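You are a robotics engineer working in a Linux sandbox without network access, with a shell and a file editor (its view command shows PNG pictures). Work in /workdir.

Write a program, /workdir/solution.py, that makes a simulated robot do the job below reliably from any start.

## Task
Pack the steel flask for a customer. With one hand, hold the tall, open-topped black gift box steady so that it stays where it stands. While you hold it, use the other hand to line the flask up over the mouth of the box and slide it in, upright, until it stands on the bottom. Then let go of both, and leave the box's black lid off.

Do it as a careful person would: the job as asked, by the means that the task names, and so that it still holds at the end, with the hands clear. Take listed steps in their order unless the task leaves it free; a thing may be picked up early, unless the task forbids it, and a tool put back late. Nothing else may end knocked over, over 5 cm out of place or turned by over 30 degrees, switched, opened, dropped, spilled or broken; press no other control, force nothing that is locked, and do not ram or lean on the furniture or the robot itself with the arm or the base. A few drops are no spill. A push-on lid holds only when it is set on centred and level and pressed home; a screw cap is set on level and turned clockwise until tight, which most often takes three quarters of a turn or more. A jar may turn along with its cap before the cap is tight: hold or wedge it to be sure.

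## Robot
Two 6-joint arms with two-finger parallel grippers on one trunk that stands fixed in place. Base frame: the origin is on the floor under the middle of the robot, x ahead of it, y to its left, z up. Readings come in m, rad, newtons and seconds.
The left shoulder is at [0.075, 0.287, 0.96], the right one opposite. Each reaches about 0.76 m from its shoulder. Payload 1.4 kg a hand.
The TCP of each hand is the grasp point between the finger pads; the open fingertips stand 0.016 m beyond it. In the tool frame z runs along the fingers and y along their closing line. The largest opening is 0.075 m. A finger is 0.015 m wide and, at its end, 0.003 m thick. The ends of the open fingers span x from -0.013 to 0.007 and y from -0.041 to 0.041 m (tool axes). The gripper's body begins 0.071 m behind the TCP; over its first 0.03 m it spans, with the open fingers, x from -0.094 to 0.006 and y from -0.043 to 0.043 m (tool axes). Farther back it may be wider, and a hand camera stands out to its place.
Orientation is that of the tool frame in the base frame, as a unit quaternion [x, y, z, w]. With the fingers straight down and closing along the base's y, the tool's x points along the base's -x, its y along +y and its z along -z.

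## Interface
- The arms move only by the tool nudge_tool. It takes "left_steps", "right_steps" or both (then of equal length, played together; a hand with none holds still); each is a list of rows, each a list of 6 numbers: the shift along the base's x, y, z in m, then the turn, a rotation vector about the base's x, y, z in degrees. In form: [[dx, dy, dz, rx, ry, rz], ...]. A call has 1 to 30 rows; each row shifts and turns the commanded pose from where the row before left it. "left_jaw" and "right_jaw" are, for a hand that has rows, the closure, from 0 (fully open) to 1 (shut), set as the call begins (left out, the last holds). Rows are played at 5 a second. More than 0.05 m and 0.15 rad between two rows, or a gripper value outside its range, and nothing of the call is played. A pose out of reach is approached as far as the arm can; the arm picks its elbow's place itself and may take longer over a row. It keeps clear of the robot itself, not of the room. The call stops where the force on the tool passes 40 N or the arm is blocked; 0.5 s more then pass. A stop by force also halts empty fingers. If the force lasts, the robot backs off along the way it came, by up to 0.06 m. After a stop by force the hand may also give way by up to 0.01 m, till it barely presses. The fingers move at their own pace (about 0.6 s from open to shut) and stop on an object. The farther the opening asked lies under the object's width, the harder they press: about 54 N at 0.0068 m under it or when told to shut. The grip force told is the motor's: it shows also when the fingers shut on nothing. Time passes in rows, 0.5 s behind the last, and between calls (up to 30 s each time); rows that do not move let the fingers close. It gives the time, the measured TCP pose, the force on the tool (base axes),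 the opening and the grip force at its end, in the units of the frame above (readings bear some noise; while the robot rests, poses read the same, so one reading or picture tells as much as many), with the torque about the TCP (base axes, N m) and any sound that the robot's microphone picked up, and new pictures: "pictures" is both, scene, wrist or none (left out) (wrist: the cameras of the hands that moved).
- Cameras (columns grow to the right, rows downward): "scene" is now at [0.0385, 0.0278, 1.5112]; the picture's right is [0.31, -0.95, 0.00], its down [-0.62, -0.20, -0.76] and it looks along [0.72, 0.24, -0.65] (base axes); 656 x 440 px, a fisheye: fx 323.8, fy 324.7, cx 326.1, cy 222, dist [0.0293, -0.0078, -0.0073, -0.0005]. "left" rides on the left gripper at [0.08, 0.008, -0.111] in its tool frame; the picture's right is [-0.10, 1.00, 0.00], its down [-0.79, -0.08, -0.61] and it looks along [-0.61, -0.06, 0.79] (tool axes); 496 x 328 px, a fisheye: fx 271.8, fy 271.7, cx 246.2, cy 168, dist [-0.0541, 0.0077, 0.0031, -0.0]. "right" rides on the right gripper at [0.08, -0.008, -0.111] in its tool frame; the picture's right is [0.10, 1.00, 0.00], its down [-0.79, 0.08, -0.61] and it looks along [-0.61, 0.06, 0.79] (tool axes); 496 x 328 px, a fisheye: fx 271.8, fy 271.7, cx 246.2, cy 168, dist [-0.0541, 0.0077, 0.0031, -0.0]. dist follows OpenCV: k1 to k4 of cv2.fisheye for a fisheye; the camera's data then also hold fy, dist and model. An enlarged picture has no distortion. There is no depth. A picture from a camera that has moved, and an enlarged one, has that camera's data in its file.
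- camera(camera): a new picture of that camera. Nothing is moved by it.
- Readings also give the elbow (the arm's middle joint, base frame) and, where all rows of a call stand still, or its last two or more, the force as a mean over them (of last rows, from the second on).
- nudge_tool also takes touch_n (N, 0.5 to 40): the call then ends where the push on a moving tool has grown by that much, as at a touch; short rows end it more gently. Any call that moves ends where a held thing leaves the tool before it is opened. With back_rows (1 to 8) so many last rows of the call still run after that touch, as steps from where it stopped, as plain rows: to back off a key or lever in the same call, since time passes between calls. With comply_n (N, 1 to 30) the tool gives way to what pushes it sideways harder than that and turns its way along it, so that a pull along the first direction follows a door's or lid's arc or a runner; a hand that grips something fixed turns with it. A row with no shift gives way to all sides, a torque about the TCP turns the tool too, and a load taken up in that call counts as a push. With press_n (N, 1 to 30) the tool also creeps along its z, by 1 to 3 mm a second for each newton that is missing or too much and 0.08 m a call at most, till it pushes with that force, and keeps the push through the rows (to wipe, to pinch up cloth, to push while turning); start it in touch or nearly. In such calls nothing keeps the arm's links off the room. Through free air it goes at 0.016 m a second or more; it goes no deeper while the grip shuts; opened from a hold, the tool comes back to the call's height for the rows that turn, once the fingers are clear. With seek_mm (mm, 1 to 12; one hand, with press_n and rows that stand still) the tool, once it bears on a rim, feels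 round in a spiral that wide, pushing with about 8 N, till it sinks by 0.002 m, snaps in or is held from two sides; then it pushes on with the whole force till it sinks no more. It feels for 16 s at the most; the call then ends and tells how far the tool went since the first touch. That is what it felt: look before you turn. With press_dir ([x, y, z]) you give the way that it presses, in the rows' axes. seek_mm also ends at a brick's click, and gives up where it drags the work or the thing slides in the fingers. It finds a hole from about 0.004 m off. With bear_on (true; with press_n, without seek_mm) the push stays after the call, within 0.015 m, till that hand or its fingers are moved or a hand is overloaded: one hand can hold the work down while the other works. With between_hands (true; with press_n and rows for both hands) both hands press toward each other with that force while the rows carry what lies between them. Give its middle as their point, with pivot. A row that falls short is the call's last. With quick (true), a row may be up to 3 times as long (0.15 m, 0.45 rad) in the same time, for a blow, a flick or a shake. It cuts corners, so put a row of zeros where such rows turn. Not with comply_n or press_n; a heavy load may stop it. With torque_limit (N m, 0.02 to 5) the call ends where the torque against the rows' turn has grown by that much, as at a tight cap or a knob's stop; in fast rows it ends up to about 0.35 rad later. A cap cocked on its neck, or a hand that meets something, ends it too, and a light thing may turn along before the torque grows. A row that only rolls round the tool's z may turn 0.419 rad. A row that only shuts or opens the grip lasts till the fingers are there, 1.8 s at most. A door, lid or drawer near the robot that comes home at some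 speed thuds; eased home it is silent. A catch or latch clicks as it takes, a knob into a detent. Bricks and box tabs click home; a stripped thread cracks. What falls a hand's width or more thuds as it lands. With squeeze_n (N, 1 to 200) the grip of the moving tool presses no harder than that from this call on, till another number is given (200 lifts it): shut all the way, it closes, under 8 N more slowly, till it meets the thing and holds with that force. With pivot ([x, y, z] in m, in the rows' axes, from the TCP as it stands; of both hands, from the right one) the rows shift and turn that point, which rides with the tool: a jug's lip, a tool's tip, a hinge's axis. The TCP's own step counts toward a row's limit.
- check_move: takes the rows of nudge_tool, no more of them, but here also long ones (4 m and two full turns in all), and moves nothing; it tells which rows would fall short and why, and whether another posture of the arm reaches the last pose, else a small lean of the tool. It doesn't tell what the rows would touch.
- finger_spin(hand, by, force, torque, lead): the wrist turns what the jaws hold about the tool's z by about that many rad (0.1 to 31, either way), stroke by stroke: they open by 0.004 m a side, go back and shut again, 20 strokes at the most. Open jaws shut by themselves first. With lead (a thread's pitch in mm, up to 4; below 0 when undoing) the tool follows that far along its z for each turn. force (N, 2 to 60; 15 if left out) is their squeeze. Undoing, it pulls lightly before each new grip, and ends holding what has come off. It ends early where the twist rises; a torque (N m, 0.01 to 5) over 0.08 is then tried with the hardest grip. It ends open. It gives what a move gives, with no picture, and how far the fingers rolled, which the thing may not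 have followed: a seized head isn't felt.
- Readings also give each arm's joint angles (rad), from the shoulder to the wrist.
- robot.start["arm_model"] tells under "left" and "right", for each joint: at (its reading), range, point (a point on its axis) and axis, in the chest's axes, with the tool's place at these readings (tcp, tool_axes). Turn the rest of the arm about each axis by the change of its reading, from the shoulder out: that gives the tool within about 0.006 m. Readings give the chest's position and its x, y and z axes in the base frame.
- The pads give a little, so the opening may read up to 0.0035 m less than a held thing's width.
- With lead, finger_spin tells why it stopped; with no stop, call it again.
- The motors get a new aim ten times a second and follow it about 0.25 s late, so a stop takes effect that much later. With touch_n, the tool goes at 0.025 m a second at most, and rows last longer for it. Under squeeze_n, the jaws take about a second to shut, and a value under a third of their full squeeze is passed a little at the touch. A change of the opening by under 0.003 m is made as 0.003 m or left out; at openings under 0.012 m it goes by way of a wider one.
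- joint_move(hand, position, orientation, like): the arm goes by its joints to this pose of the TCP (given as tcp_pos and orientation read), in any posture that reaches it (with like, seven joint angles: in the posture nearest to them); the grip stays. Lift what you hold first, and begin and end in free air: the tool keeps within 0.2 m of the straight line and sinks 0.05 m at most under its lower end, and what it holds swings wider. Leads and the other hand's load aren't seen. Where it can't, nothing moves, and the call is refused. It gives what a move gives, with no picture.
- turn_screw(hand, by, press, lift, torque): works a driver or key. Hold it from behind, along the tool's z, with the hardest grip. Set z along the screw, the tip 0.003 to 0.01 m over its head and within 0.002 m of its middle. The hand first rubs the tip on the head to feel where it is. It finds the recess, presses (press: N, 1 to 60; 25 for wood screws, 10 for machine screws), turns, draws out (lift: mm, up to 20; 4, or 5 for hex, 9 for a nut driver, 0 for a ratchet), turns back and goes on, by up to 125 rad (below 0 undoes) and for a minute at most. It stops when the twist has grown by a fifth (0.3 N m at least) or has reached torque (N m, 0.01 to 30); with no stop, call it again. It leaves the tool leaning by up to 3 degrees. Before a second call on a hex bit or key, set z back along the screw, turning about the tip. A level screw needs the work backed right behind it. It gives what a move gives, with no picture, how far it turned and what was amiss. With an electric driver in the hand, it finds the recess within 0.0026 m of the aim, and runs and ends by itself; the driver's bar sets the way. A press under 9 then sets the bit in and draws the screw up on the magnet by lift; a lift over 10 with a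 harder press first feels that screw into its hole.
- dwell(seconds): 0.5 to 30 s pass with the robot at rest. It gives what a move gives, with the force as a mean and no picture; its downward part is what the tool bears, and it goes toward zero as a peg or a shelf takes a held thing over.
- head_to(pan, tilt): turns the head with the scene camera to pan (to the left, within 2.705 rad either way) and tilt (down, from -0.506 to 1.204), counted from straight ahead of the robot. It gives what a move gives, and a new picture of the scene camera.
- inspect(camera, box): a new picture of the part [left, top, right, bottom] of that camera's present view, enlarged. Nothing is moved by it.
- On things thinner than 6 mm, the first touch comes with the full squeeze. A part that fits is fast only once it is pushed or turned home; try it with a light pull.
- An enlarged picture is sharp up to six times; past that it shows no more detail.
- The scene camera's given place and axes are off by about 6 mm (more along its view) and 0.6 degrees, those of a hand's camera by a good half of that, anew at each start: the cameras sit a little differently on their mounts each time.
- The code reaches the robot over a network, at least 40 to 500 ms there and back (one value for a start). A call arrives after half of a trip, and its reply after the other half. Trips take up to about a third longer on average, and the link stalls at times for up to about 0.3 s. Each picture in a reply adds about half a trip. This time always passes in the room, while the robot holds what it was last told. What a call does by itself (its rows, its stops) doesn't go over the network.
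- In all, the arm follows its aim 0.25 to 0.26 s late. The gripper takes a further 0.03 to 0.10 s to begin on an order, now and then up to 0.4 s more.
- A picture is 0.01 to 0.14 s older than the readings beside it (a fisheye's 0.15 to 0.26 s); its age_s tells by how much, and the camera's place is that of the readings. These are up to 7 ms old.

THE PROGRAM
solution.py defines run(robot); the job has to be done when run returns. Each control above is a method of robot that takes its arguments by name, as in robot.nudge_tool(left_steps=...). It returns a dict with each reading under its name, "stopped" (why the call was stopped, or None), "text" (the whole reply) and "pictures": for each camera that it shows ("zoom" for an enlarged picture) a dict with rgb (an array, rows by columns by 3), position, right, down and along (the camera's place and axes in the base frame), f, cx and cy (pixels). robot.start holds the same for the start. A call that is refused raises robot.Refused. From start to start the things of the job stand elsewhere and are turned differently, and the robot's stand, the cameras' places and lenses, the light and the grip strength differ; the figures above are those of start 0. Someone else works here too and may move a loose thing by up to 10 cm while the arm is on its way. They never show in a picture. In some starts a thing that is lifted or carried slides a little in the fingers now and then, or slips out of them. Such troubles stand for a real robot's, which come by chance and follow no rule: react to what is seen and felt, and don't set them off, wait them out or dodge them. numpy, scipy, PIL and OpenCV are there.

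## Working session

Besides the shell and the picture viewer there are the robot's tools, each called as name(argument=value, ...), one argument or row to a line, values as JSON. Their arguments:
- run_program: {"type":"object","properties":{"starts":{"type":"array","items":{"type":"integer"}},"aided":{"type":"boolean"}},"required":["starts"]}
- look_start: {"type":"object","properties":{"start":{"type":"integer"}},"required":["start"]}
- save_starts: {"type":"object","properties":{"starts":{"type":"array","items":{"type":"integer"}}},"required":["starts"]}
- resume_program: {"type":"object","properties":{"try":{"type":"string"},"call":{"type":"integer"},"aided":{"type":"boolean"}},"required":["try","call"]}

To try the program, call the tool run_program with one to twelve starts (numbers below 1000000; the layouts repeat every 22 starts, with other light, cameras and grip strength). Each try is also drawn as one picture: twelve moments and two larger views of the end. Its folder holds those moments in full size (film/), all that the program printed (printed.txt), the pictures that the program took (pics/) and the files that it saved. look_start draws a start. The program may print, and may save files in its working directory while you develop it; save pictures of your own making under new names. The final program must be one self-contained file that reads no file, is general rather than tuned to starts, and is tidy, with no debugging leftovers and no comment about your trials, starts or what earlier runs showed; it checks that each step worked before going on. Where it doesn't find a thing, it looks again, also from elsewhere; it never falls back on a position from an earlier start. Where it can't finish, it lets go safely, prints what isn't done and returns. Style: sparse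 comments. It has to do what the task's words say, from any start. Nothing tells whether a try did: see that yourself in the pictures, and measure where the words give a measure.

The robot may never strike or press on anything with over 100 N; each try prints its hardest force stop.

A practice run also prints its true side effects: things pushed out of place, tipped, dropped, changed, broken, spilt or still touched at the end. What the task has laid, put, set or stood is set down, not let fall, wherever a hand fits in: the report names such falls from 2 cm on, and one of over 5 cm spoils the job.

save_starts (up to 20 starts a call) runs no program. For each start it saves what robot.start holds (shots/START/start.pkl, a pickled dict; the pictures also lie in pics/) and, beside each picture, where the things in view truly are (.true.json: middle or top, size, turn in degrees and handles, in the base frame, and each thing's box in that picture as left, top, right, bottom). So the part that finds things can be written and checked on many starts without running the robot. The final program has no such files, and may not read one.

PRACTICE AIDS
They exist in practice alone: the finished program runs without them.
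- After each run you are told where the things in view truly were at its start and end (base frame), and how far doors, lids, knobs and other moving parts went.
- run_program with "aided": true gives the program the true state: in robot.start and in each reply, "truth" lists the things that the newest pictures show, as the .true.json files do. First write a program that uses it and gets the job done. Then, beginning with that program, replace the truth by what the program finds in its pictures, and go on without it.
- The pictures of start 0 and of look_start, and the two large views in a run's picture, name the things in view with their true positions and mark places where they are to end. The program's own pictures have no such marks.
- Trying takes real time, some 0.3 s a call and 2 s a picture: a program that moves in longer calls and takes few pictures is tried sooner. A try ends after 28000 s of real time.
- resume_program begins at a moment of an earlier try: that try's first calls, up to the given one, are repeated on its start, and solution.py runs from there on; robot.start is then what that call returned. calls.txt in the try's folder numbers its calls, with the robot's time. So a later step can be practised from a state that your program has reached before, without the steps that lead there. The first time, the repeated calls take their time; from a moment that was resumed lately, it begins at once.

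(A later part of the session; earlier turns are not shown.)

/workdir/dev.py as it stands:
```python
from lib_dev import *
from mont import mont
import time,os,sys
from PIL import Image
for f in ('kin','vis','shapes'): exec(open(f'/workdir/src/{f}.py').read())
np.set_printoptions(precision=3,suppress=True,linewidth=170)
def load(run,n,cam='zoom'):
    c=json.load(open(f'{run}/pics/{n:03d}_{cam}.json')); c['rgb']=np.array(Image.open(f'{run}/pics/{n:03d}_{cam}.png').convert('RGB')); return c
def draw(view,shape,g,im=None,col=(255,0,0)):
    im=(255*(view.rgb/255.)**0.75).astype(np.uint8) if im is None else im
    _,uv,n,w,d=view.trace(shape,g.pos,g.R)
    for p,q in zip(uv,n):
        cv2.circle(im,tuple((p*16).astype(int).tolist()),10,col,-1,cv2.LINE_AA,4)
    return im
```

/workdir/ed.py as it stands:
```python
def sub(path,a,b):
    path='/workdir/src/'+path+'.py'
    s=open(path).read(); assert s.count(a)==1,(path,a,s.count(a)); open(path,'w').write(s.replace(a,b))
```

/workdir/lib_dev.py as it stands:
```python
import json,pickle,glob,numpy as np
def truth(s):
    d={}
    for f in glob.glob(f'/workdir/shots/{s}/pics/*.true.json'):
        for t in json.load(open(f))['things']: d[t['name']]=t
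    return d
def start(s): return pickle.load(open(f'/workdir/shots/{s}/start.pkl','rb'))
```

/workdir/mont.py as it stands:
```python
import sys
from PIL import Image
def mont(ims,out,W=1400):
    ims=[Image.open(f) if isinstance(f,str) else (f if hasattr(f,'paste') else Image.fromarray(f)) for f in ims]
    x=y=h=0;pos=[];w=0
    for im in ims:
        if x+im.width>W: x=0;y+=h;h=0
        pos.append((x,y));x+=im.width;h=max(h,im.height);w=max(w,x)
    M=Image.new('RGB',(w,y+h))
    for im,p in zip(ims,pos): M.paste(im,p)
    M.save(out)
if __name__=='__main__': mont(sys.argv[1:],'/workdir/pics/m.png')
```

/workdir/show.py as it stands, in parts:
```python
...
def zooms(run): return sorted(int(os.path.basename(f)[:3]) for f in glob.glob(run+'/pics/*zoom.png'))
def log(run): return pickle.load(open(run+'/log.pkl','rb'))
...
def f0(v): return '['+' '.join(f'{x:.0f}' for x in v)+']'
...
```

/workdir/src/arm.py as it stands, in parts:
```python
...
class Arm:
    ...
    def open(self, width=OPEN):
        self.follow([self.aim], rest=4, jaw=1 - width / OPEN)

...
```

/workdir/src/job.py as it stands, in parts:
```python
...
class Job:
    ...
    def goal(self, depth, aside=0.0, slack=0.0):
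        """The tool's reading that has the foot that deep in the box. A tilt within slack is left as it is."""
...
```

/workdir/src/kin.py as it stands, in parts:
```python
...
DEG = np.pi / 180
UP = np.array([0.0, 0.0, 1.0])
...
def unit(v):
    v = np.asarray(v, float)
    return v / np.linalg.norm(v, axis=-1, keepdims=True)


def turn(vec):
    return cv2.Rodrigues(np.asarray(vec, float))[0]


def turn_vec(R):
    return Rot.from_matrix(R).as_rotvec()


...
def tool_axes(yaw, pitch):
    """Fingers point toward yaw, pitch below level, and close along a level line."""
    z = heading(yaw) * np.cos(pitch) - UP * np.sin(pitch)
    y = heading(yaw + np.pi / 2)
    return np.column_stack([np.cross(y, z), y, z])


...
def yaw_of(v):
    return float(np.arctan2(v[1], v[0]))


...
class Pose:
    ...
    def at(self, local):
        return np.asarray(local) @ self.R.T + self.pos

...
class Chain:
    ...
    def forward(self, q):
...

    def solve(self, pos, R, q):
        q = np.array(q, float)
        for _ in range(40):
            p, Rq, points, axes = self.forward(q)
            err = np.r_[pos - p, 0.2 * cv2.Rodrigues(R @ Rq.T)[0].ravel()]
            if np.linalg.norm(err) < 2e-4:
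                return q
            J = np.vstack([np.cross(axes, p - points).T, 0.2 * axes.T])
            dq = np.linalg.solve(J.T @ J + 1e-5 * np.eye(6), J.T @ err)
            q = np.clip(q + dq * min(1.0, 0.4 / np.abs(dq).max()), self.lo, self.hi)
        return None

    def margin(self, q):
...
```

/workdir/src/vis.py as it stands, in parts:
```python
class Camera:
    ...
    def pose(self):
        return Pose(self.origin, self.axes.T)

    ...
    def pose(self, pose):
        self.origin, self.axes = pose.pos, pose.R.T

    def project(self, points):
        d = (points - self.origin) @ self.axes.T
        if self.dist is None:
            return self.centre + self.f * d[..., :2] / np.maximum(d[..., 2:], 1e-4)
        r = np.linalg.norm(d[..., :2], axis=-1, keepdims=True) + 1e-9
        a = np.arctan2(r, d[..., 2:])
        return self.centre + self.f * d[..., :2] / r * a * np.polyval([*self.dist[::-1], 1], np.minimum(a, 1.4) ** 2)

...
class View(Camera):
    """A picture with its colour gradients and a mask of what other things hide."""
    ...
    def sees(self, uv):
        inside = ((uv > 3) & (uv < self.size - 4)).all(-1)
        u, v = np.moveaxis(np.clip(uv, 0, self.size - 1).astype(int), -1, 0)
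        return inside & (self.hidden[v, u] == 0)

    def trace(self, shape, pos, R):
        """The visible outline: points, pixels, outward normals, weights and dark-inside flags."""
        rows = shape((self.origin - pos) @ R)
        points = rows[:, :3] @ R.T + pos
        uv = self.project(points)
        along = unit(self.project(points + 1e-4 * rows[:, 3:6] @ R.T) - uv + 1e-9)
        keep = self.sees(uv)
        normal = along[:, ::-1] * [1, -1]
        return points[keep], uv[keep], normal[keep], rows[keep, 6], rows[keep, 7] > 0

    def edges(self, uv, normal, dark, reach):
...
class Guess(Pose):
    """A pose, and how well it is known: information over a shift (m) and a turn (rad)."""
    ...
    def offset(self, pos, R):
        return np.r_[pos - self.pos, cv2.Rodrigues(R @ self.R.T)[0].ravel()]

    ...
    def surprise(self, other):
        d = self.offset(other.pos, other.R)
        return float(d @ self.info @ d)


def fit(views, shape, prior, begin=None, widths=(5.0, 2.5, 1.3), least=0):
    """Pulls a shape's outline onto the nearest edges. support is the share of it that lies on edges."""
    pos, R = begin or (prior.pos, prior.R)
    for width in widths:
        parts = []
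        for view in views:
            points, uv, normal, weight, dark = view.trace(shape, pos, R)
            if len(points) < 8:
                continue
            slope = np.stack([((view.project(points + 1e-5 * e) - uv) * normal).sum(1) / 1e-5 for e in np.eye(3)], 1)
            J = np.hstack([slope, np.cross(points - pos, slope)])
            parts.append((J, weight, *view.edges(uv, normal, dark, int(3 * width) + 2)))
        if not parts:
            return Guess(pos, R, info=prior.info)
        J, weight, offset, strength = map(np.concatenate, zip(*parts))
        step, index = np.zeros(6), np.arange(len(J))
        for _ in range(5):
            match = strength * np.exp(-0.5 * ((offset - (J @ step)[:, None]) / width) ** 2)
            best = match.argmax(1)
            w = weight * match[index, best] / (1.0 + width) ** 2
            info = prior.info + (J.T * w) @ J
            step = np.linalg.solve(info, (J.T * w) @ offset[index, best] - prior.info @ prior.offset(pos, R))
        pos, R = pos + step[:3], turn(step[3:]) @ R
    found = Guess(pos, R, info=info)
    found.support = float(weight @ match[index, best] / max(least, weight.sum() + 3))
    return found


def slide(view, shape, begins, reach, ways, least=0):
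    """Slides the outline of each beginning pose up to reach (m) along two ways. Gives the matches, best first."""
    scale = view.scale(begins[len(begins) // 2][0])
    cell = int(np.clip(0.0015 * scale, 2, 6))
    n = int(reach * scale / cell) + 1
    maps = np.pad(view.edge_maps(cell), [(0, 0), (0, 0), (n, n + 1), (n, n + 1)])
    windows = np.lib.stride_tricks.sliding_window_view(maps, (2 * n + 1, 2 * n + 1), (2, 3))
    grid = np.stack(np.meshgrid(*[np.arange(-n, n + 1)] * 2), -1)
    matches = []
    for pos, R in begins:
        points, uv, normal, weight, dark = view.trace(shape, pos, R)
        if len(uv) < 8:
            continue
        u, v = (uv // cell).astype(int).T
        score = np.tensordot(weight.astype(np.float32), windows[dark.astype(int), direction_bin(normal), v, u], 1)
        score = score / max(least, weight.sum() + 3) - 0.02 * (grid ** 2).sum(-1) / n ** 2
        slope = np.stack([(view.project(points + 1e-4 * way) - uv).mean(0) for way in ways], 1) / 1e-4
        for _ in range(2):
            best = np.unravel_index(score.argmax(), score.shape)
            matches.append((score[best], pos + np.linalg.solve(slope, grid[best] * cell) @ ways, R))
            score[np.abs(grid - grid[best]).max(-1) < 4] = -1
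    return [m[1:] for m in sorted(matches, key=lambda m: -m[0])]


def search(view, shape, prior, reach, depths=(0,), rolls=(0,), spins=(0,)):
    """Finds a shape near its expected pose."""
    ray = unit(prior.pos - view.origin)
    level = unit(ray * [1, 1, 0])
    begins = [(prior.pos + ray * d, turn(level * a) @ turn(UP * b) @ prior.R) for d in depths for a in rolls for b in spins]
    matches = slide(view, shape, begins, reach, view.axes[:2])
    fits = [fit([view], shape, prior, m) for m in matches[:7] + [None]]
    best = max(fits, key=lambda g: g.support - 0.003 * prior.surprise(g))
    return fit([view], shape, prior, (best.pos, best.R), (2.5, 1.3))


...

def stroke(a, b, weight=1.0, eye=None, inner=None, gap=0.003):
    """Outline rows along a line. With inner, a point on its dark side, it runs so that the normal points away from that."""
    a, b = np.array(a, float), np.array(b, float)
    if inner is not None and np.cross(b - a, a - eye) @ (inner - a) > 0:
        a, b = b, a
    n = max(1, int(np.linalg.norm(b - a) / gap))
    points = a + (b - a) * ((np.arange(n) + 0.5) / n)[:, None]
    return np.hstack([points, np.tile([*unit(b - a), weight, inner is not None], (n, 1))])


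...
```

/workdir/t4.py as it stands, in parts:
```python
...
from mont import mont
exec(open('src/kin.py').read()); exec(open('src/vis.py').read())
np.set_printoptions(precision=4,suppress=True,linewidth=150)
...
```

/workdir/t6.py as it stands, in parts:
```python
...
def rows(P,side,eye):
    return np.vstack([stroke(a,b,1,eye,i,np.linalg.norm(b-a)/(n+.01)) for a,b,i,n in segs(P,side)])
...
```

View /workdir/pics/m.png

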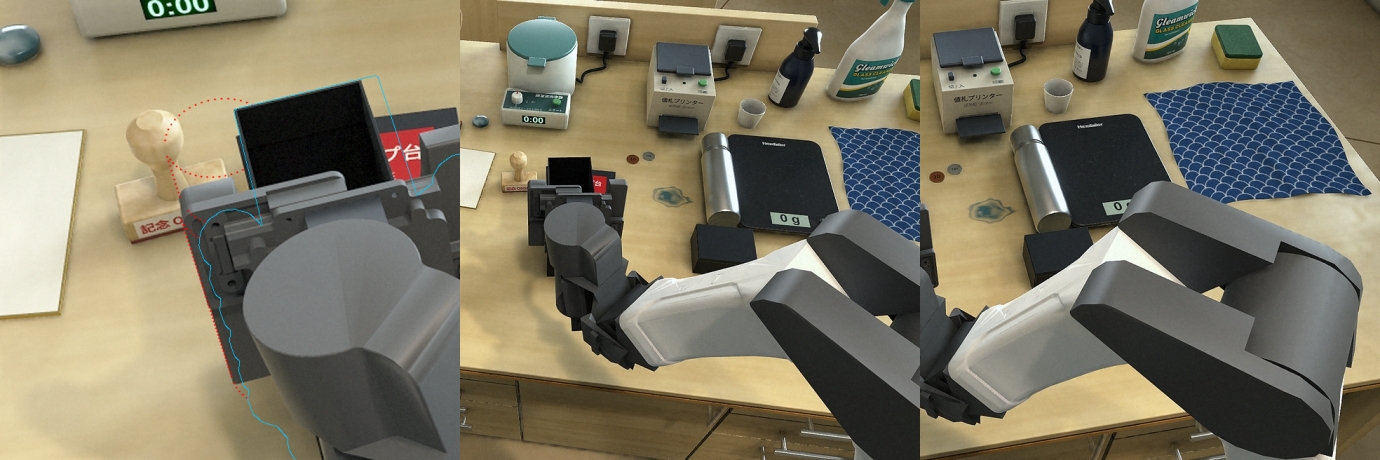

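```bash
cd /workdir && mkdir -p bak && cp -r src bak/src_v2 && python3 - <<'EOF'
from ed import *
import re
# --- kin
sub('kin','''    def solve(self, pos, R, q):
        q = np.array(q, float)
        for _ in range(40):
            p, Rq, points, axes = self.forward(q)
            err = np.r_[pos - p, 0.2 * cv2.Rodrigues(R @ Rq.T)[0].ravel()]
            if np.linalg.norm(err) < 2e-4:
                return q
            J = np.vstack([np.cross(axes, p - points).T, 0.2 * axes.T])
            dq = np.linalg.solve(J.T @ J + 1e-5 * np.eye(6), J.T @ err)
            q = np.clip(q + dq * min(1.0, 0.4 / np.abs(dq).max()), self.lo, self.hi)
        return None
''','''    def pose(self, q):
        return Pose(*self.forward(q)[:2])

    def step(self, goal, q, damping):
        """Joint angles nearer to the goal, and how far from it q is."""
        pos, R, points, axes = self.forward(q)
        miss = np.r_[goal.pos - pos, 0.2 * turn_vec(goal.R @ R.T)]
        J = np.vstack([np.cross(axes, pos - points).T, 0.2 * axes.T])
        dq = np.linalg.solve(J.T @ J + damping * np.eye(6), J.T @ miss)
        return np.clip(q + dq * 0.4 / max(0.4, np.abs(dq).max()), self.lo, self.hi), np.linalg.norm(miss)

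    def solve(self, goal, q):
        for _ in range(40):
            q, miss = self.step(goal, q, 1e-5)
            if miss < 2e-4:
                return q
        return None
''')
sub('kin','''    return Rot.from_matrix(R).as_rotvec()''','''    return cv2.Rodrigues(np.ascontiguousarray(R))[0].ravel()''')
# --- vis
sub('vis','''    def trace(self, shape, pos, R):
        """The visible outline: points, pixels, outward normals, weights and dark-inside flags."""''','''    def trace(self, shape, pos, R, least=0.0):
        """The visible outline: points, pixels, outward normals, weights, dark-inside flags and the weight of a full match.

        A full match counts at least that share of the whole outline.
        """''')
sub('vis','''        return points[keep], uv[keep], normal[keep], rows[keep, 6], rows[keep, 7] > 0
''','''        full = max(least * rows[:, 6].sum(), rows[keep, 6].sum() + 3)
        return points[keep], uv[keep], normal[keep], rows[keep, 6], rows[keep, 7] > 0, full
''')
sub('vis','''cv2.Rodrigues(R @ self.R.T)[0].ravel()]''','''turn_vec(R @ self.R.T)]''')
s=open('src/vis.py').read()
a=s.index('def fit('); b=s.index('        step, index = np.zeros(6)')
s=s[:a]+'''def fit(view, shape, prior, begin=None, widths=(5.0, 2.5, 1.3), least=0.0):
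    """Pulls a shape's outline onto the nearest edges. support is the share of it that lies on edges."""
    pos, R = begin or prior
    for width in widths:
        points, uv, normal, weight, dark, full = view.trace(shape, pos, R, least)
        if len(points) < 8:
            return Guess(pos, R, info=prior.info)
        slope = np.stack([((view.project(points + 1e-5 * e) - uv) * normal).sum(1) / 1e-5 for e in np.eye(3)], 1)
        J = np.hstack([slope, np.cross(points - pos, slope)])
        offset, strength = view.edges(uv, normal, dark, int(3 * width) + 2)
'''+s[b:]
a=s.index('def search('); b=s.index('def stroke(')
s=s[:a]+'''def search(view, shape, prior, reach, depths=(0,), rolls=(0,), spins=(0,), least=0.0):
    """Finds a shape near its expected pose."""
    ray = unit(prior.pos - view.origin)
    level = unit(ray * [1, 1, 0])
    begins = [(prior.pos + ray * d, turn(level * a) @ turn(UP * b) @ prior.R) for d in depths for a in rolls for b in spins]
    matches = slide(view, shape, begins, reach, view.axes[:2], least)
    fits = [fit(view, shape, prior, match, least=least) for match in matches[:7] + [prior]]
    best = max(fits, key=lambda g: g.support - 0.003 * prior.surprise(g))
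    return fit(view, shape, prior, best, (2.5, 1.3), least)


def scan(view, shape, height, turns):
    """Places all over the counter where the shape may be, best first."""
    step = 0.055 if len(turns) < 20 else 0.09
    begins = [(np.array([x, y, height]), R) for x in np.arange(0.27, 0.73, step) for y in np.arange(-0.42, 0.49, step) for R in turns]
    picked = []
    for pos, R in slide(view, shape, begins, 0.58 * step, np.eye(3)[:2], 0.85):
        if sum(np.linalg.norm(pos - p) < 0.04 for p, _ in picked) < 3:
            picked.append((pos, R))
        if len(picked) == 18:
            break
    fits = [fit(view, shape, Guess(pos, R, (0.02, 0.02, 0.012), 0.008, 0.2), widths=(3.0, 1.5, 0.9), least=0.85) for pos, R in picked]
    return sorted(fits, key=lambda g: -g.support)


def bare_spots(view, height):
    """Rows of a point on the counter and its distance to the nearest edge or hidden place in the picture."""
    cell = 0.004
    points = np.stack(np.meshgrid(np.arange(0.24, 0.66, cell), np.arange(-0.42, 0.42, cell), [height]), -1)[:, :, 0]
    uv = view.project(points).astype(np.float32)
    edges = cv2.dilate(np.sqrt((view.gx ** 2 + view.gy ** 2).sum(-1)), np.ones((3, 3), np.uint8))
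    plain = (cv2.remap(edges, uv, None, cv2.INTER_LINEAR) < 0.3) & view.sees(uv)
    labels = cv2.connectedComponents(plain.astype(np.uint8), connectivity=4)[1]
    counter = np.pad(labels == np.bincount(labels[plain], minlength=2).argmax(), 1)
    room = cv2.distanceTransform(counter.astype(np.uint8), cv2.DIST_L2, 5)[1:-1, 1:-1] * cell
    return np.dstack([points, room])[::8, ::8].reshape(-1, 4)


'''+s[b:]
s=s.replace('''float(weight @ match[index, best] / max(least, weight.sum() + 3))''','''float(weight @ match[index, best] / full)''')
s=s.replace('''def slide(view, shape, begins, reach, ways, least=0):''','''def slide(view, shape, begins, reach, ways, least):''')
s=s.replace('''        points, uv, normal, weight, dark = view.trace(shape, pos, R)
        if len(uv) < 8:''','''        points, uv, normal, weight, dark, full = view.trace(shape, pos, R, least)
        if len(uv) < 8:''')
s=s.replace('''score = score / max(least, weight.sum() + 3) -''','''score = score / full -''')
open('src/vis.py','w').write(s)
s=open('dev.py').read().replace("_,uv,n,w,d=view.trace","_,uv,n,w,d,_=view.trace"); open('dev.py','w').write(s)
EOF
cat > t20.py <<'EOF'
from show import *
run='runs/011_start117'; L=log(run); Z=zooms(run)
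V=lambda i:View(load(run,Z[L[i][2]['pictures']['zoom']['index'][0]]))
v=V(100); t0=time.time()
G=scan(v,flask_outline,0.792+0.026,[tool_axes(a,0) for a in np.arange(0,360,4)*DEG]); print(time.time()-t0)
for g in G[:8]: print(f0(g.at(-UP*.093)*1000),round(yaw_of(g.R[:,2])/DEG),round(g.support,2))
im=draw(v,flask_outline,G[0])
i0=[i for i,l in enumerate(L) if l[0]=='inspect'][0]
v=V(i0); G=scan(v,flask_outline,0.792+0.026,[tool_axes(a,0) for a in np.arange(0,360,4)*DEG])
for g in G[:3]: print(f0(g.at(-UP*.093)*1000),round(yaw_of(g.R[:,2])/DEG),round(g.support,2))
im2=draw(v,flask_outline,G[0])
for s in bare_spots(v,0.792):
    if s[3]>0: cv2.circle(im2,tuple(v.project(s[:3]).astype(int).tolist()),int(s[3]*100)+1,(0,0,255),1)
mont([im,im2],'pics/m.png')
EOF
python3 t20.py
```

```text
3.6469368934631348
[634 -308 808] -6 0.61
[633 -308 808] -6 0.61
[633 -308 808] -6 0.61
[584 -301 813] 174 0.51
[584 -301 813] 174 0.51
[599 -304 810] 174 0.47
[632 -309 807] 175 0.39
[631 -308 808] 175 0.39
[516 468 826] -8 0.51
[516 468 827] -8 0.5
[522 466 829] -8 0.47
```

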